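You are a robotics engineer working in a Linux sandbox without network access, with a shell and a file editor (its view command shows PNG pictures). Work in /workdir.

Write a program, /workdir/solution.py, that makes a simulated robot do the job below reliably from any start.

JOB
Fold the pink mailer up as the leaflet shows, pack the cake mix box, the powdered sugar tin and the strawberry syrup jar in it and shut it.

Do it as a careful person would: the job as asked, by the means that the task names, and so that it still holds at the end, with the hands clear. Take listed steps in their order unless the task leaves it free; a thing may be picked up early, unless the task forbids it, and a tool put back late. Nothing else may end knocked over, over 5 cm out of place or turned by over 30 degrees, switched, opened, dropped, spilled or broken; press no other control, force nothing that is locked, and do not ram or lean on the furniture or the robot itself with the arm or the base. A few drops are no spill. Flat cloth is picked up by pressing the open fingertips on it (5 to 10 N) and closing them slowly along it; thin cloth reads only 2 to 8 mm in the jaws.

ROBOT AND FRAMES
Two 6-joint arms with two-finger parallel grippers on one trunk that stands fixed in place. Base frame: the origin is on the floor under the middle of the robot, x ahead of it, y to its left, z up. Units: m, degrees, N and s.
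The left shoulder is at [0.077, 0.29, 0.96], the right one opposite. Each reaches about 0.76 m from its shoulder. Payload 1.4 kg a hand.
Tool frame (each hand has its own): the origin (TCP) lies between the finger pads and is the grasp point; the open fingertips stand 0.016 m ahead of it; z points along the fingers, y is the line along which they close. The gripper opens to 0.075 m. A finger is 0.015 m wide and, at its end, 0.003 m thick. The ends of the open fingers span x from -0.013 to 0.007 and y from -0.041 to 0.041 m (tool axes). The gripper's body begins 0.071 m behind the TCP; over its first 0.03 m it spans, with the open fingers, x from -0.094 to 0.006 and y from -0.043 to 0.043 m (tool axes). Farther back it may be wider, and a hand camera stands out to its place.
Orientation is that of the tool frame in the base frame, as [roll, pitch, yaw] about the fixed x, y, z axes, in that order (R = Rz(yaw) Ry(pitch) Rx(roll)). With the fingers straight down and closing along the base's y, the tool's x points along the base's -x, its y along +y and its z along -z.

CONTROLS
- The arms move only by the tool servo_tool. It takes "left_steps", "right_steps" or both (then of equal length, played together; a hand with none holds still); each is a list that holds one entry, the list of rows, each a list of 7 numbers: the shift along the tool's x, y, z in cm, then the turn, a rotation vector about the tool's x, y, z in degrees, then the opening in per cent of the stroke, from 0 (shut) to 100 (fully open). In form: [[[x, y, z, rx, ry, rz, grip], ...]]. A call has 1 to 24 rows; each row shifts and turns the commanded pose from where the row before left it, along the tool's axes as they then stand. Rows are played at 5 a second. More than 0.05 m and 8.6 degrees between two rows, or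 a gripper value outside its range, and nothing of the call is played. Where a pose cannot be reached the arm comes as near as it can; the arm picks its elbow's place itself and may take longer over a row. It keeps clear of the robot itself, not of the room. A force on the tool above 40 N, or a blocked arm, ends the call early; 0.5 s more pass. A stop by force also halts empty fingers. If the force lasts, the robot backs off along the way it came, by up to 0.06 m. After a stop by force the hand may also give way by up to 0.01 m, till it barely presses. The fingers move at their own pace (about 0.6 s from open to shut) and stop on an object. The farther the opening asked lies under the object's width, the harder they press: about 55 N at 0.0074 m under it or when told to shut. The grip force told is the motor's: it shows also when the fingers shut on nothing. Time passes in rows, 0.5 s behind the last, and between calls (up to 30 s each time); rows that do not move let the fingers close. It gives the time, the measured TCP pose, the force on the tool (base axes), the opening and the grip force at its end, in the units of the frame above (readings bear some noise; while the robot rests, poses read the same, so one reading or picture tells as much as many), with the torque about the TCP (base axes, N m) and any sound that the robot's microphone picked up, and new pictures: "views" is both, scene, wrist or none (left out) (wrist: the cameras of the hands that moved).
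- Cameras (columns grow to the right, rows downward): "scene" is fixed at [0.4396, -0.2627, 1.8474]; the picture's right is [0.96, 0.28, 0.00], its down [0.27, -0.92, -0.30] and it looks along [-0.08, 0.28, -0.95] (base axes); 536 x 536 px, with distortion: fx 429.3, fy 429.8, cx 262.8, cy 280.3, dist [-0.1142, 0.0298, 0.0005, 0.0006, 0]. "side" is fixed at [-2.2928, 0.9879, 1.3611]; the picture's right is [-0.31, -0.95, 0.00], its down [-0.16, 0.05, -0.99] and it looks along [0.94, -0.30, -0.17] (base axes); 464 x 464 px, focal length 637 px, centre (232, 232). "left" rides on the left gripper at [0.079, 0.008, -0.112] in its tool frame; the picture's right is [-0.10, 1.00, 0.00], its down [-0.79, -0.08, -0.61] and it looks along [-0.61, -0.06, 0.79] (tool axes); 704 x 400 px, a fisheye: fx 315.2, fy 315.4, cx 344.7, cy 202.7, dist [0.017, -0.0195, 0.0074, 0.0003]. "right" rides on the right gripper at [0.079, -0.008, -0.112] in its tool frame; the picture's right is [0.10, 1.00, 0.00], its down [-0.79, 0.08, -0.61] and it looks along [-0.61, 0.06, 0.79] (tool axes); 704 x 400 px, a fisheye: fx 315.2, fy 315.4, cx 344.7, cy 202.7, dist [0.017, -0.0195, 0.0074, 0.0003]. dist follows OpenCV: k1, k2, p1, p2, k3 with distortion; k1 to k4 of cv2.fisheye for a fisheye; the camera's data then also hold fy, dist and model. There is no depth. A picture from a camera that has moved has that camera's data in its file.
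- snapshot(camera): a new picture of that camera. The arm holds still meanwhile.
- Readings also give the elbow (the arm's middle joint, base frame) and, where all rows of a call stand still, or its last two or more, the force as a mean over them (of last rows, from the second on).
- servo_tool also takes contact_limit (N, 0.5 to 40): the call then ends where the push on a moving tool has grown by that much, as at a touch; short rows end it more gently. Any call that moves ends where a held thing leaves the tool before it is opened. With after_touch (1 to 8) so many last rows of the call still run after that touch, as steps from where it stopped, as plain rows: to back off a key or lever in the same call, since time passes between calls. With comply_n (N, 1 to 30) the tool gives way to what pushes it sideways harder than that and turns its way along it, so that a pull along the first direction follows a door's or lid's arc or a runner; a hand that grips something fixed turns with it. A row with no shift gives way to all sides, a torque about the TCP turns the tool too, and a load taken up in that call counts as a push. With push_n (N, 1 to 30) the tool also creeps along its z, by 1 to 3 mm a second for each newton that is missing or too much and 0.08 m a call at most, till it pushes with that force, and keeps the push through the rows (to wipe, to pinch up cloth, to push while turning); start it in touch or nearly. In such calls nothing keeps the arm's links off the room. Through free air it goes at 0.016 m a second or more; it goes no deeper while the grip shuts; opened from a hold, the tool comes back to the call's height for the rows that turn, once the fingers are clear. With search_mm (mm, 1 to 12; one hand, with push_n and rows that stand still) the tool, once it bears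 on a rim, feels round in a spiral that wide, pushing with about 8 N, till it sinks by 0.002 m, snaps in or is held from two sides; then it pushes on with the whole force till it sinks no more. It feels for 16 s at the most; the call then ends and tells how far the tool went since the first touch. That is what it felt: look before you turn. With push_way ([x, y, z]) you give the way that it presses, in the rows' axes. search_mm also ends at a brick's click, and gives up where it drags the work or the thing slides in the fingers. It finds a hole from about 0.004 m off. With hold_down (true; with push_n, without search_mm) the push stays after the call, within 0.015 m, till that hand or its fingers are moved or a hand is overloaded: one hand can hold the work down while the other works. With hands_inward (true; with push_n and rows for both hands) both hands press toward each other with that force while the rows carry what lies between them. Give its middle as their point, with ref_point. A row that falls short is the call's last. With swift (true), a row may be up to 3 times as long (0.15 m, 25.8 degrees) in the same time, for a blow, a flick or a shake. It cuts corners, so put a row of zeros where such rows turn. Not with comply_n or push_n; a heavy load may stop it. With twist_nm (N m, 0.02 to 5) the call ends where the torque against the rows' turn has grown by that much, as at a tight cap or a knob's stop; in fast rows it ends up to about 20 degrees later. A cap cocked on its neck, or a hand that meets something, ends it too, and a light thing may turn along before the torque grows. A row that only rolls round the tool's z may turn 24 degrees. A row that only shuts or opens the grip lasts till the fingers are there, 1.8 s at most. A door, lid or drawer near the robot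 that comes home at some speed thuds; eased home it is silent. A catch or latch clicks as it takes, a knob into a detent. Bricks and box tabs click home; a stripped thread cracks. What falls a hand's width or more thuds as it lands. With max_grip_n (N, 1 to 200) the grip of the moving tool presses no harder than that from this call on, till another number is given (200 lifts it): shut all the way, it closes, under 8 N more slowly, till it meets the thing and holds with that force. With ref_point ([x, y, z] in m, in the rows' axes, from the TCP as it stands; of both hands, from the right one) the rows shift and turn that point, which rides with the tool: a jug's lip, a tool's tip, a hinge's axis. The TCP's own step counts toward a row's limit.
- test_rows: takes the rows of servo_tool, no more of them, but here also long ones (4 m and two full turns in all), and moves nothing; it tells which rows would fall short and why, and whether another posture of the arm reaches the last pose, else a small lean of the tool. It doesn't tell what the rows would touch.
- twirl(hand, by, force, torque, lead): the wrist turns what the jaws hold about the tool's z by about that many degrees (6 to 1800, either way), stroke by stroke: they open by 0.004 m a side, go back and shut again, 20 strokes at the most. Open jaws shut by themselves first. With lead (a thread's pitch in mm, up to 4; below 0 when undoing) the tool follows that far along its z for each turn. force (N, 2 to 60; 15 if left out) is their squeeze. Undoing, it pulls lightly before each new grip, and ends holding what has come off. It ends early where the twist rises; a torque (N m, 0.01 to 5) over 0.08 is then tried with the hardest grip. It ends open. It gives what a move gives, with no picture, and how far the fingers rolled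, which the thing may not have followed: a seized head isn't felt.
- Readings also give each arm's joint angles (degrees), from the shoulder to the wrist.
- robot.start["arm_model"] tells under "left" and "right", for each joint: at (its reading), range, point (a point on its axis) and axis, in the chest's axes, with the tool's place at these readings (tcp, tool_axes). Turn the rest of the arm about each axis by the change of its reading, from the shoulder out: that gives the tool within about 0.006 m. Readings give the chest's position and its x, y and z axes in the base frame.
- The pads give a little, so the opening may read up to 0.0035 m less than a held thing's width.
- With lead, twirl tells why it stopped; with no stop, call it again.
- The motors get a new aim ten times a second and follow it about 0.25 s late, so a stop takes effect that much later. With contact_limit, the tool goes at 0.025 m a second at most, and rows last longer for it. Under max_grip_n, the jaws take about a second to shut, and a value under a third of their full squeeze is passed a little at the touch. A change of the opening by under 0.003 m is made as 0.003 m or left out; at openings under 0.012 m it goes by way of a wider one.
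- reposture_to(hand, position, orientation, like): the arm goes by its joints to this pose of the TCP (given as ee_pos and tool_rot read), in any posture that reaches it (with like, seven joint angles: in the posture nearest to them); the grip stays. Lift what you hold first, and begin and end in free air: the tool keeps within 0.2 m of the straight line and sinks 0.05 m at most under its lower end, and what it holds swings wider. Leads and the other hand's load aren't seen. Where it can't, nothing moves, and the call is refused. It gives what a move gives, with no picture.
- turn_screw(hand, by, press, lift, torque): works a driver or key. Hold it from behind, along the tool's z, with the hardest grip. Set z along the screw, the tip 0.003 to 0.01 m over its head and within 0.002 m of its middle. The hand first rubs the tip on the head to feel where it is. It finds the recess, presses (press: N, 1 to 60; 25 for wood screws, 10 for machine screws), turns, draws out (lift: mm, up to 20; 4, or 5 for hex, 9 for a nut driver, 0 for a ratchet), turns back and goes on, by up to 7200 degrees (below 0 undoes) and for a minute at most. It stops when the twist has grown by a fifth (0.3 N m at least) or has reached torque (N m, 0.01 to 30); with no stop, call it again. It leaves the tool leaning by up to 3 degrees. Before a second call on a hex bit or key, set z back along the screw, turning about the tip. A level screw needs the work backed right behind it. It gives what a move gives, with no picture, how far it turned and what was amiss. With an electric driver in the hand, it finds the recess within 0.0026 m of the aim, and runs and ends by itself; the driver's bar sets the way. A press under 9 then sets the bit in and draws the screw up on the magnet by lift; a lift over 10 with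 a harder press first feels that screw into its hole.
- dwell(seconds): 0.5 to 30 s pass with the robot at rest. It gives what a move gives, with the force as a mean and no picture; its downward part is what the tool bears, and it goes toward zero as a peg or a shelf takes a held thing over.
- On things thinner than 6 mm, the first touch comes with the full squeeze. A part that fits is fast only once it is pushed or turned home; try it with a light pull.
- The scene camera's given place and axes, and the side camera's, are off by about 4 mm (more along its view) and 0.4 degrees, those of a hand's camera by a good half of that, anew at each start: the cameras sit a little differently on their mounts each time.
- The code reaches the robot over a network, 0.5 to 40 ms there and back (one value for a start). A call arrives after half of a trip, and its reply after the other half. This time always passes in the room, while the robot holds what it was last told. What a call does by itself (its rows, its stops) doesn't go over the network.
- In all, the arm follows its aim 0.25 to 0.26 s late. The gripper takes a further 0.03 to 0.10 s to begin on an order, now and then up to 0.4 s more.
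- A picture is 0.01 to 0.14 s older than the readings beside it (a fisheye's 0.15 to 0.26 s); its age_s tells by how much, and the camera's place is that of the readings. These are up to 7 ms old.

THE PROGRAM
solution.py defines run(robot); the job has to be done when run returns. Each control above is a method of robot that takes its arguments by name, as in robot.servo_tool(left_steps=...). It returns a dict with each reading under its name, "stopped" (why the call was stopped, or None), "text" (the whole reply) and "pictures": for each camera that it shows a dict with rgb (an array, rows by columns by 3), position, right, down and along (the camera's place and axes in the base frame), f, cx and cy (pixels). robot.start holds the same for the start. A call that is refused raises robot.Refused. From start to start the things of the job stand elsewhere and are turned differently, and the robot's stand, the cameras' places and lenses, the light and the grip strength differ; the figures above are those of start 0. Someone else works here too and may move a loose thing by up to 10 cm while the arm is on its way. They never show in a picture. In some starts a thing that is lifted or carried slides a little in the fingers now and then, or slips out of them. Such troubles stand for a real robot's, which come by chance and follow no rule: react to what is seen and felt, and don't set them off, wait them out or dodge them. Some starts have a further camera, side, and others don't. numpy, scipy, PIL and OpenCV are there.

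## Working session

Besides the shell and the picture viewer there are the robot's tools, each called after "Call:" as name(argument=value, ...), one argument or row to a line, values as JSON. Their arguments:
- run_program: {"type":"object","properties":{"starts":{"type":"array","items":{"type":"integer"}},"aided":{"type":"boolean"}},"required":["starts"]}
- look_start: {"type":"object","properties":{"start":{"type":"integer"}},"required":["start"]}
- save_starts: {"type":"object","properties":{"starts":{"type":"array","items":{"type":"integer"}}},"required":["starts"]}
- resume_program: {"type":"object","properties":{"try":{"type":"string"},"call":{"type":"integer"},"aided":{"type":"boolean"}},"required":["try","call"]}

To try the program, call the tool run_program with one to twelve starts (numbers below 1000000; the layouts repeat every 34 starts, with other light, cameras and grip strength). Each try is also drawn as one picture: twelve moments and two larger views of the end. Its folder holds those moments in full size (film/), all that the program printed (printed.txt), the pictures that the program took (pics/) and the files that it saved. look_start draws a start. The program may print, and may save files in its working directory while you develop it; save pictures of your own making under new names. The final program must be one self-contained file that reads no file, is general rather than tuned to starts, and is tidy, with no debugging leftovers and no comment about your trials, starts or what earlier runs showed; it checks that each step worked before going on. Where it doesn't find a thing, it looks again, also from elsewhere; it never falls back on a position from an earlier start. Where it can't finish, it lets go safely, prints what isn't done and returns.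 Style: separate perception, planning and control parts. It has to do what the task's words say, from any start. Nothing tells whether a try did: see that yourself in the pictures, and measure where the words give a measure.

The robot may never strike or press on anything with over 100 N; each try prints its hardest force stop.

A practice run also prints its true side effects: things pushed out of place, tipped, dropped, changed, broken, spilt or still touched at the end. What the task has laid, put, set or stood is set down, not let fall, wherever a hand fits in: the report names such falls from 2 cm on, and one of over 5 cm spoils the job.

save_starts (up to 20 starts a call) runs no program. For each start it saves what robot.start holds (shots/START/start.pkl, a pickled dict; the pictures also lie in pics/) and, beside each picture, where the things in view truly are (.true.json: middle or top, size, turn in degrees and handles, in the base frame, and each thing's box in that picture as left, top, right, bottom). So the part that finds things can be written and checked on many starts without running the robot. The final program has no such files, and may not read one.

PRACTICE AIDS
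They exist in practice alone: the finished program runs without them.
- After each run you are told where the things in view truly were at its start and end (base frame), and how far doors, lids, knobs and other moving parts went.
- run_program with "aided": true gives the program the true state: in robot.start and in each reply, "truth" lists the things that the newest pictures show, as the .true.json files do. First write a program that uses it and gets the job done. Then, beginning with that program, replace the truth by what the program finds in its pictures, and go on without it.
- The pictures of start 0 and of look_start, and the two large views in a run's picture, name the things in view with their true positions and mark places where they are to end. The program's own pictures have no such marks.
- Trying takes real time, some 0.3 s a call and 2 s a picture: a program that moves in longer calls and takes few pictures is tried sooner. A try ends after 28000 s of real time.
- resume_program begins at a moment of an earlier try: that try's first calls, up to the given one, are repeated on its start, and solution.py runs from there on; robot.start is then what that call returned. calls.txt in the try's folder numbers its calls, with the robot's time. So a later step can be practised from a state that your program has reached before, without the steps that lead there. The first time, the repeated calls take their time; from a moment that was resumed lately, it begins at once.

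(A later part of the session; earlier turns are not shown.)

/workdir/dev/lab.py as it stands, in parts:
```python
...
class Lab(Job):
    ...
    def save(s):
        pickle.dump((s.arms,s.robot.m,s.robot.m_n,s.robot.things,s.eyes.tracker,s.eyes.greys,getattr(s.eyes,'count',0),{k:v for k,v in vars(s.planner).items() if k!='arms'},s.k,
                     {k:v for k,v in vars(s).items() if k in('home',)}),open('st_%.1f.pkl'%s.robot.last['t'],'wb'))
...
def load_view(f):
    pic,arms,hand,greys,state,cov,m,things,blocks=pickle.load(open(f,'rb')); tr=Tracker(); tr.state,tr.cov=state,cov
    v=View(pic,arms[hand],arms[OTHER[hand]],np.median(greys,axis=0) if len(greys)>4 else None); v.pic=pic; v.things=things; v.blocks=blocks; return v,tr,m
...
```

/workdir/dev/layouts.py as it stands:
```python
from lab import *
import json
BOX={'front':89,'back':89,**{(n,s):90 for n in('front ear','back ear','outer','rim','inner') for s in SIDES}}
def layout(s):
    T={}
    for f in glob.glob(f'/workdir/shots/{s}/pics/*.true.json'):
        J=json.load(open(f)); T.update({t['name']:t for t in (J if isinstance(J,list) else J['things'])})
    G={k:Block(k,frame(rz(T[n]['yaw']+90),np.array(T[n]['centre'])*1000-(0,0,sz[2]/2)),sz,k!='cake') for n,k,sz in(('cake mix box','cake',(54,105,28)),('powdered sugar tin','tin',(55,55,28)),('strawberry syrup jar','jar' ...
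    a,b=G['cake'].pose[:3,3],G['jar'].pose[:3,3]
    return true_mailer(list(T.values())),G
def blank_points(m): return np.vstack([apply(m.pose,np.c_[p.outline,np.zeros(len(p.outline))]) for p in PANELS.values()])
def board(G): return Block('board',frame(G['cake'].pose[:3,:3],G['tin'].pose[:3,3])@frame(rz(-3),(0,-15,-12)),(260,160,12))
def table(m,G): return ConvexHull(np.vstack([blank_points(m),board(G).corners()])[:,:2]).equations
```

```bash
cd /workdir && cat src/i_control.py src/f0_planning.py
```

```text
# ---------------------------------------------------------------------------------------------
# Control
# ---------------------------------------------------------------------------------------------

STIFFNESS = np.array([80, 80, 80, 10, 10, 10.]) * 1000      # N mm for each radian
BACKLASH = np.radians([.2, .12, .07, .08, .15, .04])
FRICTION = np.radians([.39, .5, .4, .85, .72, .8])
SAG = np.radians([0, -.15, -.2, 0, 0, 0])
MAX_ROWS, ROW = 24, (49, 8.5)
MAX_DODGES, DODGE = 4, 4        # so often a path may give way to the robot's own body, by so many mm


class Stopped(Trouble):
    """A move ended before its last row."""


class Barred(Stopped):
    """A move was ended before a row that the arms could not have followed."""


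def read_pose(reply, hand):
    R = Rotation.from_euler('xyz', reply[hand + '_tool_rot'], degrees=True).as_matrix()
    return frame(R, np.array(reply[hand + '_ee_pos']) * 1000)


class Arm:
    """One arm: its readings, what it was last told, and the errors between readings and truth."""

    def __init__(self, hand, reply):
        self.hand = hand
        self.errors = np.zeros(15)          # joint offsets, shift of the base, shift and turn of the camera
        self.command = read_pose(reply, hand)
        self.sense = np.zeros(6)            # the way in which each joint last moved
        self.trim = np.zeros(6)
        self.holding = False                # while it is, the jaws are told to shut
        self.load = np.zeros((0, 3))        # points on what it carries, in the tool frame
        self.weight = 0.0
        self.astray = False                 # whether the robot's command may differ from `command`
        self.read(reply)
        self.goal = Way(self.pose(), self.width)

    @property
    def offsets(self):
        return self.errors[:6]

    @property
    def base_error(self):
        return self.errors[6:9]

    def read(self, reply):
        self.q = joints_for(self.hand, read_pose(reply, self.hand))[0]
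        self.force = np.array(reply[self.hand + '_force'])
        self.width = reply[self.hand + '_gripper_width'] * 1000
        lag = joints_for(self.hand, self.command)[0] - self.q
        self.slack = BACKLASH * np.clip(1.5 * lag / self.friction(self.q), -1, 1)

    def pose_at(self, q, errors=None):
        errors = self.errors if errors is None else errors
        return shift(*errors[6:9]) @ forward(self.hand, q + errors[:6])

    def pose(self):
        """Where the tool truly is."""
        return self.pose_at(self.q - self.slack)

    def recalibrate(self, errors):
        """Takes on a new estimate of the errors; the arm's goal stays where it truly is."""
        q = self.joints(self.goal.pose)[0]
        self.errors = errors.copy()
        self.goal = replace(self.goal, pose=self.pose_at(q))

    def joints(self, pose):
        """The readings at which the tool truly has this pose, and their room to the limits."""
        q, room = joints_for(self.hand, shift(*-self.base_error) @ pose)
        q = q - self.offsets
        return q, min(room + 3, room_of(q))

    def friction(self, q, torques=0.0):
        """How far each joint trails its command; that grows with the load that it bears."""
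        return FRICTION + 0.13 * np.abs(weight_torques(self.hand, q) - torques) / STIFFNESS

    def torques(self, q, w):
        """What the joints must add to press as the waypoint asks and to bear the load."""
        force = w.force + (0, 0, self.weight)
        return jacobian(self.hand, q + self.offsets).T @ np.r_[force, np.cross(w.pose[:3, :3] @ w.at, w.force)]

    def aim(self, w):
        """The command that leads to a waypoint, led on by the joints' friction and by the force to be applied."""
        q = self.joints(w.pose)[0]
        sense = np.clip(self.sense + (q - self.joints(self.goal.pose)[0]) / np.radians(.15), -1, 1)
        self.trim[sense * self.sense <= 0] = 0
        self.sense, self.goal = sense, w
        torques = self.torques(q, w)
        lead = sense * (self.friction(q, torques) + BACKLASH) + SAG + self.trim + torques / STIFFNESS
        return forward(self.hand, np.clip(q + lead, LOW, HIGH))

    def rows(self, target, count):
        """So many rows that take the command to the target."""
        opening = 0 if self.holding else np.clip(self.goal.width / OPEN * 100, 0, 100)
        poses = [blend(self.command, target, t) for t in np.linspace(0, 1, count + 1)]
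        steps = [inverse(a) @ b for a, b in zip(poses, poses[1:])]
        self.command = target
        return [[round(float(v), 5) for v in (*step[:3, 3] / 10, *turn_vector(step[:3, :3]), opening)] for step in steps]

    def miss(self):
        """By how much the goal's working point is missed."""
        return apply(self.goal.pose, self.goal.at) - apply(self.pose(), self.goal.at)

    def give(self):
        """By how many mm the working point sinks for each newton."""
        J = jacobian(self.hand, self.q)
        rise = J[2] + np.cross(J[3:].T, self.goal.pose[:3, :3] @ self.goal.at)[:, 2]
        return rise / STIFFNESS @ rise

    def lean_into_error(self):
        """Sets the lead of each joint that stands off its goal so that the next row takes it there."""
        error = self.joints(self.goal.pose)[0] - (self.q - self.slack)
        off = np.abs(error) > np.radians([.12, .12, .15, .25, .25, .4])
        short = off & (error * self.sense > 0.9 * np.abs(error))
        self.trim[short] += np.clip(0.8 * error[short], -.015, .015)
        self.trim[off & ~short] = 0
        self.sense[off] = np.sign(error[off])

    def memory(self):
        return self.command, self.goal, self.sense.copy(), self.trim.copy()

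    def recall(self, memory):
        self.command, self.goal, self.sense, self.trim = memory

    def restart(self, command):
        """Goes on from where the arm is, after a move that was not played to its end."""
        self.command, self.sense, self.trim = command, np.zeros(6), np.zeros(6)
        self.goal = Way(self.pose(), self.goal.width)


def blend_ways(a, b, t):
    return replace(b, pose=blend(a.pose, b.pose, t), width=a.width + (b.width - a.width) * t,
                   force=a.force + (b.force - a.force) * t, at=a.at + (b.at - a.at) * t)


class Rig:
    """Moves the arms along waypoints."""

    def __init__(self, robot):
        self.robot = robot
        self.reply = robot.start
        self.arms = {hand: Arm(hand, self.reply) for hand in HANDS}
        self.clicks = 0

    def move(self, paths, step=15, hold=0, carrying=False, **options):
        """Plays paths (hand -> waypoints) together, in rows of `step` mm, then `hold` rows at rest. Rows that the
        arms could not follow are never sent: the path gives way a little there, or else the move ends before them."""
        ways = {hand: w + w[-1:] * hold for hand, w in self._divide(paths, step).items()}
        done, count, dodges = 0, len(next(iter(ways.values()))), 0
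        while done < count:
            before = {hand: self.arms[hand].memory() for hand in ways}
            steps, served = self._rows(ways, done, count)
            short = re.findall(r'(?m)^(left|right).*?\(row (\d+): (.*)', self._call('test_rows', **steps)['text'])
            if short:
                for hand, memory in before.items():
                    self.arms[hand].recall(memory)
                hand, row, cause = min(short, key=lambda s: int(s[1]))
                k, dodges = served[int(row) - 1], dodges + 1
                if dodges > MAX_DODGES:
                    count = k - 1
                else:
                    away = shift(*DODGE * self._escape(hand, {h: w[k] for h, w in ways.items()}, cause))
                    ways[hand][k:] = [replace(w, pose=away @ w.pose) for w in ways[hand][k:]]
                continue
            try:
                self._take(self._call('servo_tool', **steps, **options), paths)
                done = served[-1] + 1
            except self.robot.Refused as refusal:
                for hand, memory in before.items():
                    self.arms[hand].recall(memory)
                raise Barred(str(refusal)) from refusal
            except Stopped as stop:
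                # Card that springs off a finger is told like a lost load.
                let_go = re.search(r'row (\d+).*left the tool', str(stop))
                if carrying or not let_go:
                    raise
                done = served[np.clip(int(let_go[1]) - 1, 0, len(served) - 1)]
        if dodges > MAX_DODGES:
            raise Barred('a pose is out of reach')

    def _escape(self, hand, goals, cause):
        """The direction in which a hand's goal gains the most of the room that it lacks."""
        w, other = goals[hand], self.arms[OTHER[hand]]
        beside = [Stance(other, goals.get(other.hand, other.goal))]

        def room(by):
            stance = Stance(self.arms[hand], replace(w, pose=shift(*by) @ w.pose))
            return arms_gap([stance], beside) if 'other arm' in cause else stance.body_room() if 'body' in cause else stance.room

        return unit(np.array([room(by) - room(-by) for by in 4 * np.eye(3)]))

    def _call(self, control, **arguments):
        reply = getattr(self.robot, control)(**arguments)
        self.clicks += sum(line.count('click') for line in reply['text'].splitlines() if line.startswith('heard'))
        return reply

    def _rows(self, ways, first, count):
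        """The rows of one call from waypoint `first` on, and the waypoint that each row serves."""
        rows, served = {hand: [] for hand in ways}, []
        for k in range(first, count):
            if len(served) > MAX_ROWS - 4:
                break
            aims = {hand: self.arms[hand].aim(path[k]) for hand, path in ways.items()}
            parts = int(max(max(np.divide(apart(self.arms[hand].command, aim), ROW)) for hand, aim in aims.items())) + 1
            for hand, aim in aims.items():
                rows[hand] += self.arms[hand].rows(aim, parts)
            served += [k] * parts
        return {hand + '_steps': [r] for hand, r in rows.items()}, served

    def steer(self, hand, ways, beside, most=3.5, **options):
        """Takes a hand that works against card through the waypoints one by one, and makes up by up to
        `most` N for the height that it misses. `beside` gives the other hand's path for each waypoint."""
        arm, extra = self.arms[hand], 0.0
        for w in ways:
            self.move({hand: [replace(w, force=w.force + (0, 0, extra))], **beside(w)}, **options)
            miss = arm.miss()
            if miss[2] < -14 or np.linalg.norm(miss) > 28:
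                raise Trouble('a hand is caught on something')
            extra = np.clip(extra + 0.6 * miss[2] / arm.give(), -most, most)
            self.trace(hand, [extra])  # dev

    def _divide(self, paths, step):
        paths = {hand: [self.arms[hand].goal] + list(ways) for hand, ways in paths.items()}
        count = max(map(len, paths.values()))
        paths = {hand: ways + ways[-1:] * (count - len(ways)) for hand, ways in paths.items()}
        progress = [0]
        for k in range(count - 1):
            spans = [(*apart(w[k].pose, w[k + 1].pose), np.linalg.norm(w[k].force - w[k + 1].force)) for w in paths.values()]
            progress.append(progress[-1] + max((np.array(spans) / (step, min(0.3 * step, 6.5), 3)).max(), 1e-3))
        marks = np.linspace(0, progress[-1], int(np.ceil(progress[-1])) + 1)[1:]
        places = [(min(int(p), count - 2), p) for p in np.interp(marks, progress, range(count))]
        return {hand: [blend_ways(w[k], w[k + 1], p - k) for k, p in places] for hand, w in paths.items()}

    def _take(self, reply, hands):
        self.reply = reply
        for arm in self.arms.values():
            arm.read(reply)
        if reply['stopped'] or 'short' in reply['text']:
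            for hand in hands:
                self.arms[hand].restart(read_pose(reply, hand))
                self.arms[hand].astray |= 'left the tool' not in (reply['stopped'] or '')
            raise Stopped(reply['stopped'] or 'a pose could not be reached')

    def realign(self, hand):
        """In free air, tells an arm its command outright, if a stop has left it in doubt or the arm is far off its goal."""
        arm = self.arms[hand]
        if arm.astray or max(np.divide(apart(arm.pose(), arm.goal.pose), (15, 4))) > 1:
            print('REALIGN', hand, arm.astray, apart(arm.pose(), arm.goal.pose))  # dev
            try:
                turned = Rotation.from_matrix(arm.command[:3, :3]).as_euler('xyz', degrees=True)
                reply = self._call('reposture_to', hand=hand, position=(arm.command[:3, 3] / 1000).tolist(), orientation=turned.tolist())
            except self.robot.Refused:
                return
            arm.astray = False
            self._take(reply, [hand])

    def picture(self, hand):
        return self._call('snapshot', camera=hand)['pictures'][hand]

    def settle(self, hands, within=1.5, tries=3):
        """Works off what friction leaves between the hands and their goals."""
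        for _ in range(tries):
            off = [hand for hand in hands if np.linalg.norm(self.arms[hand].miss()) > within]
            if not off:
                return
            for hand in off:
                self.arms[hand].lean_into_error()
            self.move({hand: [self.arms[hand].goal] for hand in off}, hold=1)

    def relax(self, hand):
        """Takes the force off a hand, and then tells it to stay just where it is."""
        arm = self.arms[hand]
        if arm.goal.force.any():
            self.move({hand: [arm.goal.moved(arm.goal.pose)]})
        arm.restart(arm.command)
        self.move({hand: [arm.goal]})

    def grip(self, hand, width, force=200, hold=0):
        """Sets the jaws and leaves the arm as it is; gives the width that they reach. They open only on an arm that does not press."""
        arm = self.arms[hand]
        if width and arm.holding and (arm.goal.force.any() or apart(arm.command, read_pose(self.reply, hand))[1] > 2.2):
            self.relax(hand)
        arm.holding, arm.goal = width == 0, replace(arm.goal, width=width)
        arm.load, arm.weight = np.zeros((0, 3)), 0.0
        try:
            self.move({hand: [arm.goal]}, hold=hold, max_grip_n=force)
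        except Stopped:
            self.move({hand: [arm.goal]}, hold=hold, max_grip_n=force)
        for _ in range(3):
            if self.reply[hand + '_grip_force'] > 0.5 * min(force, 40) or abs(arm.width - width) < 2.5:
                break
            self.move({hand: [arm.goal]}, hold=1)
        if arm.holding:
            arm.goal = replace(arm.goal, width=arm.width)
        return arm.width
# ---------------------------------------------------------------------------------------------
# Planning: poses, clearance, routes
# ---------------------------------------------------------------------------------------------

@dataclass
class Way:
    """A waypoint of one hand."""
    pose: np.ndarray
    width: float = 0
    force: np.ndarray = field(default_factory=lambda: np.zeros(3))     # pressed on the world, base axes
    at: np.ndarray = field(default_factory=tip)                        # where it acts, tool frame
    angles: dict = field(default_factory=dict)                         # creases as they then stand
    touch: tuple = ()                                                  # panels that the fingers may meet
    room: float = 12                                                   # the clearance that is ample here
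    carry: np.ndarray = field(default_factory=lambda: np.eye(4))       # how the mailer has then been moved

    def moved(self, F, x=0, y=0, z=0):
        """The same waypoint, shifted along the axes of frame F and without force."""
        return replace(self, pose=shift(*F[:3, :3] @ (x, y, z)) @ self.pose, force=np.zeros(3))

    def pressing(self, F, force, at=None):
        return replace(self, force=F[:3, :3] @ np.array(force, float), at=self.at if at is None else at)


def way(F, point, camera, lean=(0, 0), width=0, finger=0, **more):
    """Fingers down at a point of frame F. The camera lies toward the heading `camera`, and the hand's
    top leans by `lean` toward x and y. `finger` picks the tip that is placed: 1, -1, or 0 for the middle."""
    at = tip(finger * width / 2)
    R = turn((-lean[1], lean[0], 0)) @ rz(camera + 180) @ DOWN
    return Way(F @ frame(R, np.array(point) - R @ at), width, at=at, **more)


class Stance:
    """An arm at a waypoint, with what is needed to measure its clearance."""

    def __init__(self, arm, w):
        (q, self.room), self.mount = arm.joints(w.pose), MOUNT[arm.hand]
        self.pose, self.width, self.load, self.spare = w.pose, w.width, arm.load, max(w.room - 12, 0) / 2
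        self.true = balls(links(arm.hand, q + arm.offsets), w.width) + arm.base_error
        if w.force.any():
            q = q + arm.torques(q, w) / STIFFNESS
            self.room = min(self.room, room_of(q) + 2)
        self.read = balls(links(arm.hand, q), w.width)

    def ease(self):
        """Room to the joint limits and to the robot's body: 1 is ample, 0 is none."""
        return min(self.room / 7, self.body_room())

    def body_room(self):
        """Room to the trunk's plate and to the arm's own foot."""
        over = np.concatenate([self.read, self.true])[:, ::2] - (160, 868)
        plate = np.where(over.max(1) > 0, np.hypot(*np.maximum(over, 0).T), over.max(1)) - np.tile(RADII, 2)
        foot = np.linalg.norm((self.read - self.mount).clip((-np.inf, -np.inf, 20)) - (0, 0, 20), axis=1) - RADII
        return min((plate.min() + 4) / 14, (foot[:HAND_BALLS + 5].min() - 55) / 20)

    def clearance(self, mailer, blocks=(), touch=(), wanted=12):
        """Room to the table, the mailer and the blocks, in parts of what is wanted."""
        hand = hand_points(self.width)
        points = np.vstack([apply(self.pose, np.vstack([hand, self.load])), self.true[HAND_BALLS:]])
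        radii = np.r_[np.zeros(len(hand) + len(self.load)), RADII[HAND_BALLS:]]
        frames = np.array(list(mailer.frames().values()) + [b.pose for b in blocks])
        edges = np.concatenate([EDGES] + [[b.edges] for b in blocks])
        middle, half = np.array([(CARD / 2, 0)] * len(EDGES) + [(b.size[2] / 2,) * 2 for b in blocks]).T[:, :, None]
        local = (points - frames[:, None, :3, 3]) @ frames[:, :3, :3]
        beside = (local[..., :2] @ edges[..., :2].transpose(0, 2, 1) + edges[:, None, :, 2]).max(-1)
        gaps = np.hypot(beside.clip(0), (np.abs(local[..., 2] - middle) - half).clip(0)) - radii
        height = points[:, 2] - radii - TABLE - CARD
        if touch:
            fingers = np.arange(len(points)) < (len(hand) if 'palm' in touch else 2 * len(FINGER))
            flat = (frames[:, 2, 2] > 0.99) & (np.abs(frames[:, 2, 3] - TABLE) < 10)
            met = [i for i, name in enumerate(NAMES + [b.name for b in blocks]) if name in touch or (flat[i] and name in PANELS)]
            gaps[np.ix_(met, fingers)] = np.inf
            height[fingers] += np.where(hand[fingers[:len(hand)], 2] > -20, np.inf, 4)
        return min(gaps.min() - 3, height.min()) / wanted


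def arms_gap(one, other):
    """Room between stances of the two arms, as the controller reckons it and as it truly is."""
    least = np.inf
    for side in ('read', 'true'):
        a, b = (np.vstack([getattr(s, side) for s in stances]) for stances in (one, other))
        least = min(least, (cdist(a, b) - np.tile(RADII, len(one))[:, None] - np.tile(RADII, len(other))).min())
    return (least + 3 - one[0].spare - other[0].spare) / 15


PARKED = {hand: way(np.eye(4), (250, 400 * s, 980), 180 + 20 * s) for hand, s in zip(HANDS, SIDES)}


class Option:
    """One way of making a move: its cost, the hand, and how its waypoints follow from the mailer."""

    whim = 0.0      # how much chance adds to the costs, so that a move that has failed is made in another way
    random = np.random.default_rng(0)

    def __init__(self, cost, hand, make, *args):
        self.cost, self.hand, self.make, self.args = cost + Option.whim * Option.random.random(), hand, make, args

    def ways(self, mailer):
        return self.make(mailer, *self.args)


@dataclass
class Plan:
    """The options that were chosen, one a hand. Its value is the room that they leave, less their cost."""
    value: float
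    options: tuple = ()

    def ways(self, mailer):
        return {option.hand: option.ways(mailer) for option in self.options}


class Planner:
    """Rates and chooses ways for the arms among the mailer and the blocks."""

    def __init__(self, arms):
        self.arms = arms
        self.mailer = None
        self.blocks = []
        self.table = None       # lines round the part of the table that things were seen to stand on
        self.keeper = None      # the hand that keeps hold of the mailer
        self.floor = -0.6       # the least value of a plan

    def block(self, name):
        for block in self.blocks:
            if block.name == name:
                return block
        raise Trouble(f'the {name} was not found')

    def supposing(self, **changes):
        planner = copy(self)
        vars(planner).update(changes)
        return planner

    def rate(self, hand, ways, beat=-np.inf):
        """The least room along the waypoints (1 at most), and their stances. Gives up below `beat`."""
        stances, worst = [], 1.0
        for w in ways:
            stances.append(Stance(self.arms[hand], w))
            worst = min(worst, stances[-1].ease())
            if worst <= beat:
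                return worst, stances
        for w, stance in zip(ways, stances):
            mailer = Mailer(w.carry @ self.mailer.pose, {**self.mailer.angles, **w.angles})
            worst = min(worst, stance.clearance(mailer, self.blocks, w.touch, w.room))
            if worst <= beat:
                break
        return worst, stances

    def best(self, options, beside=(), floor=None, rated=None):
        """The plan of the best option. `beside` are stances of the other arm; `rated` keeps ratings from call to call."""
        plan = Plan(self.floor if floor is None else floor)
        if self.keeper and not beside:
            beside = [Stance(self.arms[self.keeper], self.arms[self.keeper].goal)]
        for option in sorted(options, key=lambda o: o.cost):
            if 1 - option.cost <= plan.value:
                break
            if option.hand == self.keeper:
                continue
            if rated is None:
                room, stances = self.rate(option.hand, option.ways(self.mailer), plan.value + option.cost)
            else:
                if option not in rated:
                    rated[option] = self.rate(option.hand, option.ways(self.mailer), plan.value + option.cost)
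                room, stances = rated[option]
            if beside and room - option.cost > plan.value:
                room = min(room, arms_gap(stances, beside))
            if room - option.cost > plan.value:
                plan = Plan(room - option.cost, (option,))
        return plan

    def best_pair(self, workers, helpers):
        """The plan of the best of the workers' options together with one of the helpers' for the other hand."""
        ranked, rated, plan = [], {}, Plan(self.floor)
        for option in workers:
            room, stances = self.rate(option.hand, option.ways(self.mailer), self.floor + option.cost)
            ranked.append((room - option.cost, option, stances))
        for own, option, stances in sorted(ranked, key=lambda r: -r[0]):
            if own <= plan.value:
                break
            helps = self.best([o for o in helpers if o.hand != option.hand], stances, plan.value, rated)
            if helps.options:
                plan = Plan(min(own, helps.value), (option, *helps.options))
        return plan

    def route(self, goals, attempt=0):
        """Waypoints that take the hands in `goals` there through free air: hand -> list, of equal lengths; or None."""
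        rng = np.random.default_rng(attempt)
        for extra, wanted in ((4, 30),) * (attempt > 0) + ((0, 20), (3, 14), (6, 10), (10, 6)):
            nodes = {hand: self._stops(hand, goals.get(hand), extra, rng) for hand in HANDS}
            legs = {}
            path = self._search(nodes, lambda a, b: self._free(nodes, legs, a, b, wanted))
            if path:
                return {hand: [w for a, b in zip(path, path[1:]) for w in legs[hand, a[k], b[k]][0]]
                        for k, hand in enumerate(HANDS) if hand in goals}
        return None

    def _stops(self, hand, goal, extra, rng):
        """Joint angles and widths of the start, the goal and places to pass by."""
        arm = self.arms[hand]
        ends = [arm.goal] + ([goal] if goal else [])
        passes = []
        if goal:
            for end in ends:
                passes += [end.moved(np.eye(4), z=60), end.moved(end.pose, z=-60), end.moved(end.pose, z=-50).moved(np.eye(4), z=110)]
                folded = np.r_[arm.joints(end.pose)[0][0], arm.joints(PARKED[hand].pose)[0][1:]]
                passes.append(Way(arm.pose_at(folded), end.width))
            passes.append(replace(PARKED[hand], width=goal.width))
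            for k in range(extra):
                near = blend(ends[k % 2].pose, PARKED[hand].pose, rng.uniform(0, 0.7))
                passes.append(Way(shift(*rng.normal((0, 0, 50), 50)) @ near, ends[k % 2].width))
        stops = [(*arm.joints(w.pose), w.width) for w in ends + passes]
        return [(q, width) for k, (q, room, width) in enumerate(stops) if k < len(ends) or room > 3]

    @staticmethod
    def _search(nodes, free):
        """Shortest path over pairs of stops; legs are tested only when they are about to be used."""
        Q = [np.array([q for q, _ in nodes[hand]]) for hand in HANDS]
        cost = [np.abs((q[:, None] - q) * (1, 1, 1, .6, .6, .4)).max(-1) for q in Q]
        pairs = list(product(*(range(len(q)) for q in Q)))
        goal = tuple(min(1, len(q) - 1) for q in Q)

        def length(a, b):
            parts = [cost[k][a[k], b[k]] for k in (0, 1)]
            return max(parts) + 0.3 * min(parts) + 0.05

        queue, seen = [(0, 0, [(0, 0)])], set()
        while queue:
            _, gone, path = heappop(queue)
            if path[-1] in seen or (len(path) > 1 and not free(*path[-2:])):
                continue
            if path[-1] == goal:
                return path
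            seen.add(path[-1])
            for pair in pairs:
                if pair not in seen:
                    far = gone + length(path[-1], pair)
                    heappush(queue, (far + length(pair, goal), far, path + [pair]))
        return None

    def _free(self, nodes, legs, a, b, wanted, count=12):
        for k, hand in enumerate(HANDS):
            if (hand, a[k], b[k]) not in legs:
                arm, (qa, wa), (qb, wb) = self.arms[hand], nodes[hand][a[k]], nodes[hand][b[k]]
                ways = [Way(arm.pose_at(qa + (qb - qa) * t), wa + (wb - wa) * t) for t in np.linspace(0, 1, count + 1)]
                stances = [Stance(arm, w) for w in ways]
                ok = True
                if a[k] != b[k]:
                    rooms = [min(s.ease() * 2, s.clearance(self.mailer, self.blocks, (), wanted)) for s in stances]
                    ok = self._keeps(rooms, a[k] == 0, b[k] == 1)
                legs[hand, a[k], b[k]] = ways[1:], stances, ok
        (_, left, left_ok), (_, right, right_ok) = (legs[hand, a[k], b[k]] for k, hand in enumerate(HANDS))
        gaps = [arms_gap([one], [other]) * 15 / wanted for one, other in zip(left, right)] if left_ok and right_ok else None
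        return bool(gaps) and self._keeps(gaps, a == (0, 0), all(k == min(1, len(nodes[hand]) - 1) for k, hand in zip(b, HANDS)))

    @staticmethod
    def _keeps(rooms, from_start, to_goal):
        """Whether a leg keeps its room; next to the route's ends it may have as little as they have."""
        needed = np.ones(len(rooms))
        fade = np.linspace(0, 1.5, len(rooms))
        if from_start:
            needed = np.minimum(needed, rooms[0] - 0.1 + fade)
        if to_goal:
            needed = np.minimum(needed, rooms[-1] - 0.1 + fade[::-1])
        return bool((np.array(rooms) >= needed).all())
```

```bash
cd /workdir && python3 - <<'E'
from PIL import Image
ims=[Image.open(f'runs/086_start{s}/film.png') for s in (143,149,150)]
print([i.size for i in ims])
E
ls runs/086_start143/film runs/086_start143/pics | tail -30; cat tools/blk.py; cat dev/st.py
```

```text
[(1280, 1000), (1280, 1000), (1280, 1000)]
741_right.json
741_right.png
744_right.json
744_right.png
747_right.json
747_right.png
765_right.json
765_right.png
778_left.json
778_left.png
779_right.json
779_right.png
782_right.json
782_right.png
785_right.json
785_right.png
802_right.json
802_right.png
815_left.json
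815_left.png
816_right.json
816_right.png
819_left.json
819_left.png
822_right.json
822_right.png
825_right.json
825_right.png
828_right.json
828_right.png
# blk.py RUN:TAG:NAME ... : crops round a good, with the outline that find_block gives
import sys; sys.path[:0]=['/workdir/dev','/workdir/tools']
from lab import *
def true_block(v,tr,m,name):
    t=[t for n,t in v.things.items() if name in n.split() and 'centre' in t][0]; b=[g for g in GOODS+[BOARD] if g.name==name][0]
    c=np.array(t['centre'])*1000; T=frame(rz(t.get('yaw',t.get('turn',0))),(c[0],c[1],round(c[2]-b.size[2]/2)))
    return b.at(tr.mailer().pose@inverse(m.pose)@T),t
def wire(im,v,b,col,k=2,o=(0,0)):
    P=(v.pixels(b.corners())-o+.5)*k-.5; n=len(P)//2
    for part in (P[:n],P[n:]): cv2.polylines(im,[np.int32(part*8)],True,col,1,cv2.LINE_AA,3)
if __name__=='__main__':
  ims=[]
  for a in sys.argv[1:]:
    d,tag,name=a.split(':'); f=glob.glob('/workdir/runs/%s/v_%s*.pkl'%(d,tag))[0]; v,tr,m=load_view(f); im=v.pic['rgb'].copy()
    b,t=true_block(v,tr,m,name); r,q=find_block(b,v,20,90,tr.random); print(a,t.keys() if not ims else '','%.2f'%q,vec(place_of(r.pose)-place_of(b.pose)))
    u=v.pixels(b.pose[:3,3]+(0,0,14)).astype(int); x,y=np.clip(u[0]-110,0,704-220),np.clip(u[1]-100,0,400-200)
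    im=cv2.resize(im[y:y+200,x:x+220],None,fx=2,fy=2,interpolation=cv2.INTER_CUBIC); wire(im,v,r,(255,255,0),2,(x,y)); ims.append(im)
    if name!='board':
      for nm,w,p,n in marks_of(r):
        if w>0:
          loc=carried(inverse(v.camera())@r.pose[None],p)[0]; fc=((carried(inverse(v.camera())@r.pose[None],p+n)[0]-loc)*unit(loc)).sum(-1)<-.15; c=read_map(v.rgb,v.project(loc))[fc]
          if len(c): print('   ',nm,np.round(np.median(np.log(c[:,::2]/c[:,1:2]),0),2).tolist(),np.round(np.median(c,0),2).tolist(),end='')
      print()
  ims+=[0*ims[0]]*(-len(ims)%3)
  Image.fromarray(np.vstack([np.hstack(ims[k:k+3]) for k in range(0,len(ims),3)])).save('/workdir/v/m.png')
from lab import *
def load_state(run,t=None):
    fs=sorted(glob.glob('/workdir/runs/%s*/st_*.pkl'%run),key=lambda f:float(f.split('st_')[-1][:-4]))
    f=fs[-1] if t is None else min(fs,key=lambda f:abs(float(f.split('st_')[-1][:-4])-t))
    arms,m,n,things,tracker,greys,count,pl,k,more=pickle.load(open(f,'rb'))
    p=Planner(arms); vars(p).update(pl); p.truth=m; p.tracker=tracker; return p
```

```bash
cd /workdir && sed -n '296,423p;528,548p' src/f1_steps.py; cat src/e_eyes.py; sed -n '/^def find_block/,$p' src/d_perception.py | head -90
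```

```text
def grasp_of(good, lean, tilt=0, skew=0):
    """Open jaws round a good that stands at the origin, across its width."""
    F = frame(rz(skew) @ ry(tilt), (0, 0, good.size[2] - np.interp(lean, [45, 60], [17, 13])))
    return way(F, (0, 1.5 + lean / 7, 0), -90, (0, -lean), min(OPEN, good.size[0] + 22), touch=(good.name, 'board'), room=6)


def set_at(grasp, pose, **changes):
    return replace(grasp, pose=pose @ grasp.pose, **changes)


def take_ways(grasp, source):
    down = set_at(grasp, source)
    return [down.moved(down.pose, z=-15).moved(source, z=50), down]


def pack_ways(mailer, good, lean, spin, skew):
    """Take a good from where it stands, and set it in its place in the box."""
    grasp, target = grasp_of(good, lean), mailer.pose @ frame(rz(skew), (*PLACES[good.name][0], CARD))
    put = set_at(grasp, target, width=good.size[0] + 7, room=1, touch=tuple(PLACES))
    return take_ways(grasp, good.pose @ frame(rz(spin))) + [put.moved(target, y=-20, z=100), put.moved(target, y=-3, z=45), put]


def pack_plan(planner, good):
    leans, spins, skews = PLACES[good.name][1], range(0, 360, 20 if good.round else 180), (0, 15, -15) if good.round else (0,)
    across = {hand: max(-side * good.pose[1, 3], 0) / 1000 for hand, side in zip(HANDS, SIDES)}
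    return planner.best([Option(0.004 * abs(skew) + 0.02 * abs(lean - leans[0]) + across[hand], hand, pack_ways, good, lean, spin, skew)
                         for hand, lean, spin, skew in product(HANDS, leans, spins, skews)])


def free_spots(planner, good, hand, far):
    """Poses on the table or the board, about `far` from the arm's foot, where a good may stand for a while."""
    board = planner.block('board')
    spots = np.array(list(product(range(280, 700, 20), range(-560, 560, 20), [TABLE])), float)
    radial = np.degrees(np.arctan2(*(spots - MOUNT[hand]).T[1::-1]))
    rim = np.vstack([good.outline, (good.outline + np.roll(good.outline, 1, 0)) / 2])
    poses, worth = [], []
    for spin in (0,) if good.round else (0, 30, -30, 60, -60):
        turns = np.array([rz(a - 90 + spin) for a in radial])
        feet = spots[:, None] + (turns[:, :, :2] @ rim.T).transpose(0, 2, 1)
        on_board = -outside(apply(inverse(board.pose), spots), board.edges) - 35
        room = np.minimum(outside(apply(inverse(board.pose), feet), board.edges).min(1) - 12, -outside(spots, planner.table) - 25)
        room = np.minimum(np.maximum(room, on_board), outside(apply(inverse(planner.mailer.pose), feet), EDGES[0]).min(1) - 40)
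        for b in planner.blocks:
            if b is not good and b is not board:
                room = np.minimum(room, outside(apply(inverse(b.pose), feet), b.edges).min(1) - 15)
        for k in np.flatnonzero(room > 0):
            poses.append(frame(turns[k], spots[k] + (0, 0, board.size[2] * (on_board[k] > 0))))
            worth.append(min(room[k], 25) - 0.15 * abs(np.linalg.norm(spots[k, :2] - MOUNT[hand][:2]) - far) - 0.2 * abs(spin))
    chosen = []
    for k in np.argsort(worth)[::-1]:
        if len(chosen) < 10 and all(max(np.divide(apart(poses[k], c), (45, 20))) > 1 for c in chosen):
            chosen.append(poses[k])
    return chosen


def fetch_ways(_, good, grasp, spin, target=None):
    """Take a good and, if there is a target, set it down there."""
    ways = take_ways(grasp, good.pose @ frame(rz(spin)))
    if target is not None:
        over, put = take_ways(replace(grasp, width=min(OPEN, good.size[0] + 14)), target)
        ways += [over, put.moved(target, z=25), put]
    return ways


def take_plan(planner, good, hand):
    """Takes a good in whatever grasp reaches it."""
    slants = [(0, 0)] if good.round else list(product((0, 8, -8, 15, -15), (0, 10, -10, 18, -18)))
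    grasps = [(0.003 * lean + 0.025 * np.hypot(*slant), grasp_of(good, lean, *slant)) for lean, slant in product((0, 15, 30, 42, 50, 55), slants)]
    spins = range(0, 360, 10 if good.round else 180)
    return planner.best([Option(cost, hand, fetch_ways, good, grasp, spin) for (cost, grasp), spin in product(grasps, spins)])


def take_value(planner, moved, good):
    """How well a good could be taken if things stood elsewhere; `moved` gives their motions by name."""
    supposed = planner.supposing(floor=0, blocks=[b.at(moved.get(b.name, np.eye(4)) @ b.pose) for b in planner.blocks])
    return max(take_plan(supposed, supposed.block(good.name), hand).value for hand in HANDS)


def fetch_plan(planner, good):
    """Takes a far good and sets it down where it can be taken anew."""
    for plan in sorted((take_plan(planner, good, hand) for hand in HANDS), key=lambda p: -p.value):
        for take in plan.options:
            lean = np.degrees(np.arccos(-take.args[1].pose[2, 2]))
            for spot in free_spots(planner, good, take.hand, np.interp(lean, [30, 55], [440, 560])):
                puts = planner.best([Option(take.cost, take.hand, fetch_ways, *take.args, spot @ frame(rz(spin)))
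                                     for spin in range(0, 360, 20 if good.round else 180)], floor=min(plan.value, 0.6 - take.cost) - 0.01)
                if puts.options and pack_plan(planner.supposing(floor=0.4), good.at(spot)).options:
                    return puts
    return Plan(planner.floor)


def nudge_ways(_, place, camera, lean, good):
    """Shut fingertips push one end of the cake box aside, so that it turns."""
    start = way(good.pose, (*place, 13), camera, lean, touch=('board',), room=5)
    end = replace(start.moved(good.pose, x=-np.sign(place[0]) * 48, y=-np.sign(place[1]) * 6), touch=('board', good.name))
    return [start.moved(good.pose, z=50), start, end.pressing(good.pose, (-np.sign(place[0]), 0, 0))]


def nudge_plan(planner, good):
    """Turns a cake box that lies across the arms' way toward one of them."""
    plans, now = [Plan(planner.floor)], take_value(planner, {}, good)
    others = [b for b in planner.blocks if b.name in PLACES and b is not good]
    for face, end in product(SIDES, SIDES):
        motion = good.pose @ about(rz(face * end * 27), (0, -end * 25, 0)) @ inverse(good.pose)
        foot = apply(motion @ good.pose, np.c_[np.vstack([good.outline, good.outline * (1, 0)]), np.zeros(8)])
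        gain = take_value(planner, {good.name: motion}, good) - now
        if gain > 0.15 and all(outside(apply(inverse(b.pose), foot), b.edges).min() > 0 for b in others):
            plan = planner.supposing(floor=0.3).best([o for hand in HANDS for o in hold_options(
                good.pose, hand, [(face * 43, end * 42)], nudge_ways, good, tilts=(22, 40, 50))])
            plans += [Plan(min(plan.value, now + gain), plan.options)] * bool(plan.options)
    return max(plans, key=lambda p: p.value)


def shove_ways(_, place, camera, lean, board, by):
    """Shut fingertips press on the board and take it along."""
    down = press_way(board.pose @ shift(z=board.size[2]), place, camera, lean, ('board',))
    along = [replace(down.moved(np.eye(4), *by * t), touch=('board', 'palm', *PLACES)) for t in (0.5, 1)]
    return [down.moved(board.pose, z=45), down] + along + [along[-1].moved(board.pose, z=45)]


def shove_plan(planner, by):
    """Shifts the board by a vector. The nearer the fingers are to the line along which its middle goes, the less it turns."""
    board = planner.block('board')
    x, y, _ = unit(by) @ board.pose[:3, :3]
    places = sorted(product((-110, -80, -45, 0, 45, 80, 110), (-62, 0, 62)), key=lambda p: abs(p[0] * y - p[1] * x) - 0.2 * (p[0] * x + p[1] * y))
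    return planner.best([o for hand in HANDS for o in hold_options(board.pose, hand, places, shove_ways, board, by, tilts=(22, 40, 52), step=0.025)])


def side_ways(mailer, side):
    down = astride(mailer, side, 30, 30)
    return [down.moved(down.pose, z=-75), down]


def carry_ways(mailer, target, make, *args):
    """Jaws that take a wall in the way that `make` gives, and go along with it to the target pose."""
    over, down = make(mailer, *args)
    motions = [blend(mailer.pose, target, t) @ inverse(mailer.pose) for t in np.linspace(0, 1, 4)]
    return [over, down] + [replace(down, pose=m @ down.pose, carry=m) for m in motions] + [replace(over, pose=motions[-1] @ over.pose, carry=motions[-1])]


def carry_plan(planner, target):
    """Slides the mailer by a rolled side that no wing stands over, or else by the front wall if that stands."""
    mailer = planner.mailer
    rolled = [side for side in SIDES if mailer.angle(('outer', side)) > 70]
    grasps = [Option(0, HANDS[side > 0], side_ways, side) for side in rolled if mailer.angle(('wing', side)) < 15]
    if len(rolled) != 1 and mailer.angle('front') > 60:
        size = (52, 24) if rolled else (45, 40)
        grasps += [Option(o.cost + 0.1 * len(rolled), o.hand, o.make, *o.args) for o in clamp_options(mailer.angle('front'), (0, 35, -35, 65, -65), [], *size)]
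    return planner.best([Option(o.cost, o.hand, carry_ways, target, o.make, *o.args) for o in grasps])
# ---------------------------------------------------------------------------------------------
# Perception: looking
# ---------------------------------------------------------------------------------------------

SURE = 0.42     # the quality from which a thing counts as found


class Eyes:
    """Takes pictures with the hands' cameras, and keeps what the arms and the planner know up to date."""

    def __init__(self, rig, planner):
        self.rig, self.planner, self.tracker = rig, planner, Tracker()
        self.greys = {hand: [] for hand in HANDS}
        self.publish()

    def view(self, hand, picture=None):
        arms, greys = self.rig.arms, self.greys[hand]
        view = View(picture or self.rig.picture(hand), arms[hand], arms[OTHER[hand]], np.median(greys, axis=0) if len(greys) > 4 else None)
        greys += [view.grey] * (len(greys) <= 4)
        return view

    def publish(self):
        for hand, arm in self.rig.arms.items():
            arm.recalibrate(self.tracker.state[Tracker.ERRORS[hand]])
        self.planner.mailer = self.tracker.mailer()
        for block in self.planner.blocks:
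            if block.packed is not None:
                block.pose = self.planner.mailer.pose @ block.packed

    def expect(self, angles, doubt):
        for name, angle in angles.items():
            self.tracker.bent(name, angle, doubt)
        self.publish()

    def pushed(self, shift_by, turn_by, bend_by=0.0, pose=None):
        self.tracker.shaken(shift_by, turn_by, bend_by, pose)
        self.publish()

    def follow(self, views, loose=()):
        """Corrects what is known of the mailer; tells whether the views show it."""
        self.tracker.shaken(0.3, 0.1, 0.1)
        seen = self.tracker.correct(views, loose)
        self.publish()
        return seen

    def decide(self, views, cases):
        """Follows the mailer on each of several assumptions about its creases, and keeps what the views bear out best."""
        results = []
        for angles in cases:
            tracker = deepcopy(self.tracker)
            for name, angle in angles.items():
                tracker.bent(name, angle, 8)
            tracker.correct(views)
            found, due = tracker.support(views)
            results.append((found - 0.55 * due, tracker))
        self.tracker = max(results, key=lambda r: r[0])[1]
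        self.publish()

    def discover(self, views):
        """Seeks the flat blank anywhere in front of the robot."""
        self.tracker = Tracker()
        seen = self.tracker.correct(views, (), 350, 180)
        self.publish()
        return seen

    def find(self, block, views, reach, spin, rise=0):
        """Seeks a thing round where it was; if the views show it, it is noted there. Gives the quality,
        with an allowance for a thing in the box, whose walls shade and hide a part of it."""
        found, quality = max((find_block(block, view, reach, spin, self.tracker.random, rise) for view in views), key=lambda f: f[1], default=(block, 0))
        quality *= 1.7 if block.name in PLACES and self.planner.mailer.holds(found) else 1
        if quality > SURE:
            block.pose = found.pose
        return quality

    def take_stock(self, views):
        """Seeks the leaflet and the board, and the goods on that."""
        mailer = self.planner.mailer
        leaflet, board = LEAFLET.at(mailer.pose @ shift(y=450)), BOARD.at(BOARD.pose)
        qualities = {leaflet: self.find(leaflet, [view.without(mailer) for view in views], 320, 55), board: self.find(board, views, 400, 90)}
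        self.planner.blocks = [block for block, quality in qualities.items() if quality > SURE]
        if qualities[board] > SURE:
            self.find_goods(GOODS, views)

    def find_goods(self, goods, views):
        """Seeks goods on the board; gives those that the views do not show."""
        board, missing = self.planner.block('board'), []
        for good in goods:
            sought = good.at(board.pose @ shift(z=board.size[2]))
            if self.find(sought, views, 135, 180) <= SURE:
                missing.append(good)
            elif good.name in [block.name for block in self.planner.blocks]:
                self.planner.block(good.name).pose = sought.pose
            else:
                self.planner.blocks.append(sought)
        return missing

    def mark_table(self):
        """Notes the part of the table that things are seen to stand on."""
        feet = [apply(self.planner.mailer.pose, RIM_POINT)] + [block.corners() for block in self.planner.blocks]
        self.planner.table = ConvexHull(np.vstack(feet)[:, :2]).equations
def find_block(block, view, reach, spin, random, rise=0):
    """Seeks a thing by its colours round where it was, and then lays its edges onto those in the picture; for that,
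    it may lie about `rise` higher or lower. Gives the thing, and how well the view shows it there (about 1 if in full)."""
    z, marks, camera, eye = block.pose[2, 3], marks_of(block), inverse(view.camera()), view.camera()[:3, 3]
    maps = {name: cv2.blur(view.colour(name), (3, 3)) for name in {m[0] for m in marks}}

    def posed(places):
        """Poses for places (x, y, heading) that go on along the line of sight till they are higher by their fourth number."""
        poses = poses_of(places[:, :3], z)
        rays = eye - poses[:, :3, 3] - (0, 0, block.size[2] / 2)
        poses[:, :3, 3] += rays * places[:, 3:] / rays[:, 2:]
        return poses

    def likeness(places):
        poses, score, full = camera @ posed(places), 0, 0
        for name, weight, points, normals in marks:
            local = carried(poses, points)
            facing = ramp(((carried(poses, points + normals) - local) * unit(local)).sum(-1), -0.1, -0.35)
            score = score + weight * (read_map(maps[name], view.project(local)) * facing).mean(1)
            full = full + max(weight, 0) * facing.mean(1)
        return score / np.maximum(full, 0.8)

    scale = np.array([1, 1, 0 if block.round else 1, 0])
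    count = int(np.clip(300 + 60 * reach ** 2 / block.size[0] ** 2 * (1 if block.round else 1 + spin / 30), 0, 6000))
    places = np.r_[place_of(block.pose), 0] + random.uniform(-1, 1, (count, 4)) * (reach, reach, spin, 0) * scale
    places[::2, 2] += 180 * (block.name == 'cake')
    place = climb(likeness, places, np.outer((.3, .12, .05), (block.size[0], block.size[0], 60, 0) * scale), random, 16)
    quality = likeness(place[None])[0]
    if block.name != 'leaflet' and quality > 0.2:
        image, (one, other) = np.log(view.rgb + 0.08), edge_pairs(block, view, posed(place[None])[0])

        def sharpness(places):
            a, b = (view.project(carried(camera @ posed(places), points)) for points in (one, other))
            step = np.linalg.norm(read_map(image, a) - read_map(image, b), axis=-1)
            return ((step / (step + 0.5) * read_map(view.free, a) * read_map(view.free, b)).mean(1) + 0.3 * likeness(places) -
                    0.004 * (places[:, 3] / max(rise, 1)) ** 2)

        scale = scale + (0, 0, 0, rise / 3)
        place = climb(sharpness, place + random.normal(0, 3, (600, 4)) * scale, np.outer((1.5, .8, .4, .25), scale), random, 8)
    return block.at(posed(place[None])[0]), quality


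def edge_pairs(block, view, pose):
    """Pairs of points that a view shows on the two sides of a thing's edges."""
    eye = apply(inverse(pose), view.camera()[:3, 3])
    pairs = []
    if block.round:
        flanks = np.array([side * unit(np.cross(eye, (0, 0, 1))) for side in SIDES]).repeat(8, 0)
        points = flanks * block.size[0] / 2 + np.outer(np.tile(np.linspace(5, 25, 8), 2), (0, 0, 1))
        pairs.append([points + way * flanks * 1.3 * np.linalg.norm(eye) / view.focal[0] for way in SIDES])
    for height in [block.size[2], 0] + [LID_FOOT] * (block.name == 'jar'):
        points, normals = block.ring(height)
        rays = points - eye
        across = unit(np.cross(np.cross(normals, (0, 0, 1)), rays)) * 1.3 * np.linalg.norm(rays, axis=1)[:, None] / view.focal[0]
        shown = ((normals * unit(rays)).sum(1) < -0.1) | (height == block.size[2])
        pairs.append(np.array([points + across, points - across])[:, shown])
    return np.concatenate(pairs, axis=1)
```

```bash
cd /workdir && python3 - <<'E'
import sys; sys.path[:0]=['/workdir/dev','/workdir/tools']
from lab import *
ims=[]
for r,t in (('143','089'),('143','090'),('149','091'),('149','093'),('150','084'),('150','086'),('142','095'),('141','124')):
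    f=glob.glob(f'runs/086_start{r}/v_{t}*.pkl')[0]; v,tr,m=load_view(f); im=v.pic['rgb'].copy(); cv2.putText(im,r+':'+t,(5,20),0,.7,(255,255,0),2); ims.append(im)
Image.fromarray(np.vstack([np.hstack(ims[k:k+2]) for k in range(0,8,2)])).save('v/m.png')
E
for s in 143 149 150; do echo "### $s"; sed -n '/^== 10/,/^== 11/p' runs/086_start$s/log.txt | grep -v "^       x\|pressed" | cut -c1-160 | tail -12; done
```

```text
### 143
 -538   070  | fr=88 ba=88
  stand box (400,125,-90) 0.30 
 -552   071  | M(398,129,-89)
 -557  back_earL 0.19 (-147,36,46) cam-82 lean(-24,-34)
     bent  L e(7,2,3) F(-1,0,-1) w0 | l.baea=109
   073  | l.baea=86
 -568  rollL 0.43 (-263,0,7) cam-79 lean(-35,-32)
!! 615.7 row 7 (left hand): the held thing left the tool
     closed  L e(4,6,4) F(2,1,2) w14 R e(6,-1,-3) F(3,-2,8) w9 | l.ri=69 l.in=109
    623.5 serv heard: click, click
   075  | r.ri=92
== 11 pack[] t=638 call 648 cpu 129
### 149
   081  | l.baea=89
 -631  rollL 0.48 (-263,0,7) cam-79 lean(-35,-32)
     closed  L e(8,7,5) F(0,0,5) w17 R e(6,-6,-3) F(1,-1,3) w8 | l.ri=76 l.in=95
A move broke off: the side is not between the jaws
   084  | l.ri=70 l.in=106
  stand box (380,125,-90) 0.30 
 -695   085  l.ou-3 | M(384,135,-89)
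 -700  seatL 1.00 (-105,10,20) cam-90 lean(0,-34)
!! 753.2 row 7 (left hand): the held thing left the tool
    759.5 serv heard: click, click
   087  li-4 | r.ri=77
== 11 pack[] t=773 call 742 cpu 170
### 150
== 10 lock_side[] t=516 call 496 cpu 109
 -496   066  | fr=88
 -510  back_earL -0.24 (-145,32,45) cam-82 lean(-24,-34)
     bent  L e(-3,6,2) F(-4,0,1) w0 | M(397,119,-82) r.ri=83 r.in=98 l.baea=84 l.wi=12
   068  c(7,-8,-1) | l.wi=-0
 -521  rollL 0.64 (-263,0,5) cam-79 lean(-35,-32)
!! 573.0 row 7 (left hand): the held thing left the tool
     closed  L e(2,2,2) F(0,1,0) w14 R e(11,-2,-3) F(3,2,14) w9 | l.frea=90 l.ri=70 l.in=107
    580.6 serv heard: click, click
   070  c(-8,6,1) | M(385,126,-81)
== 11 pack[] t=594 call 603 cpu 117
```

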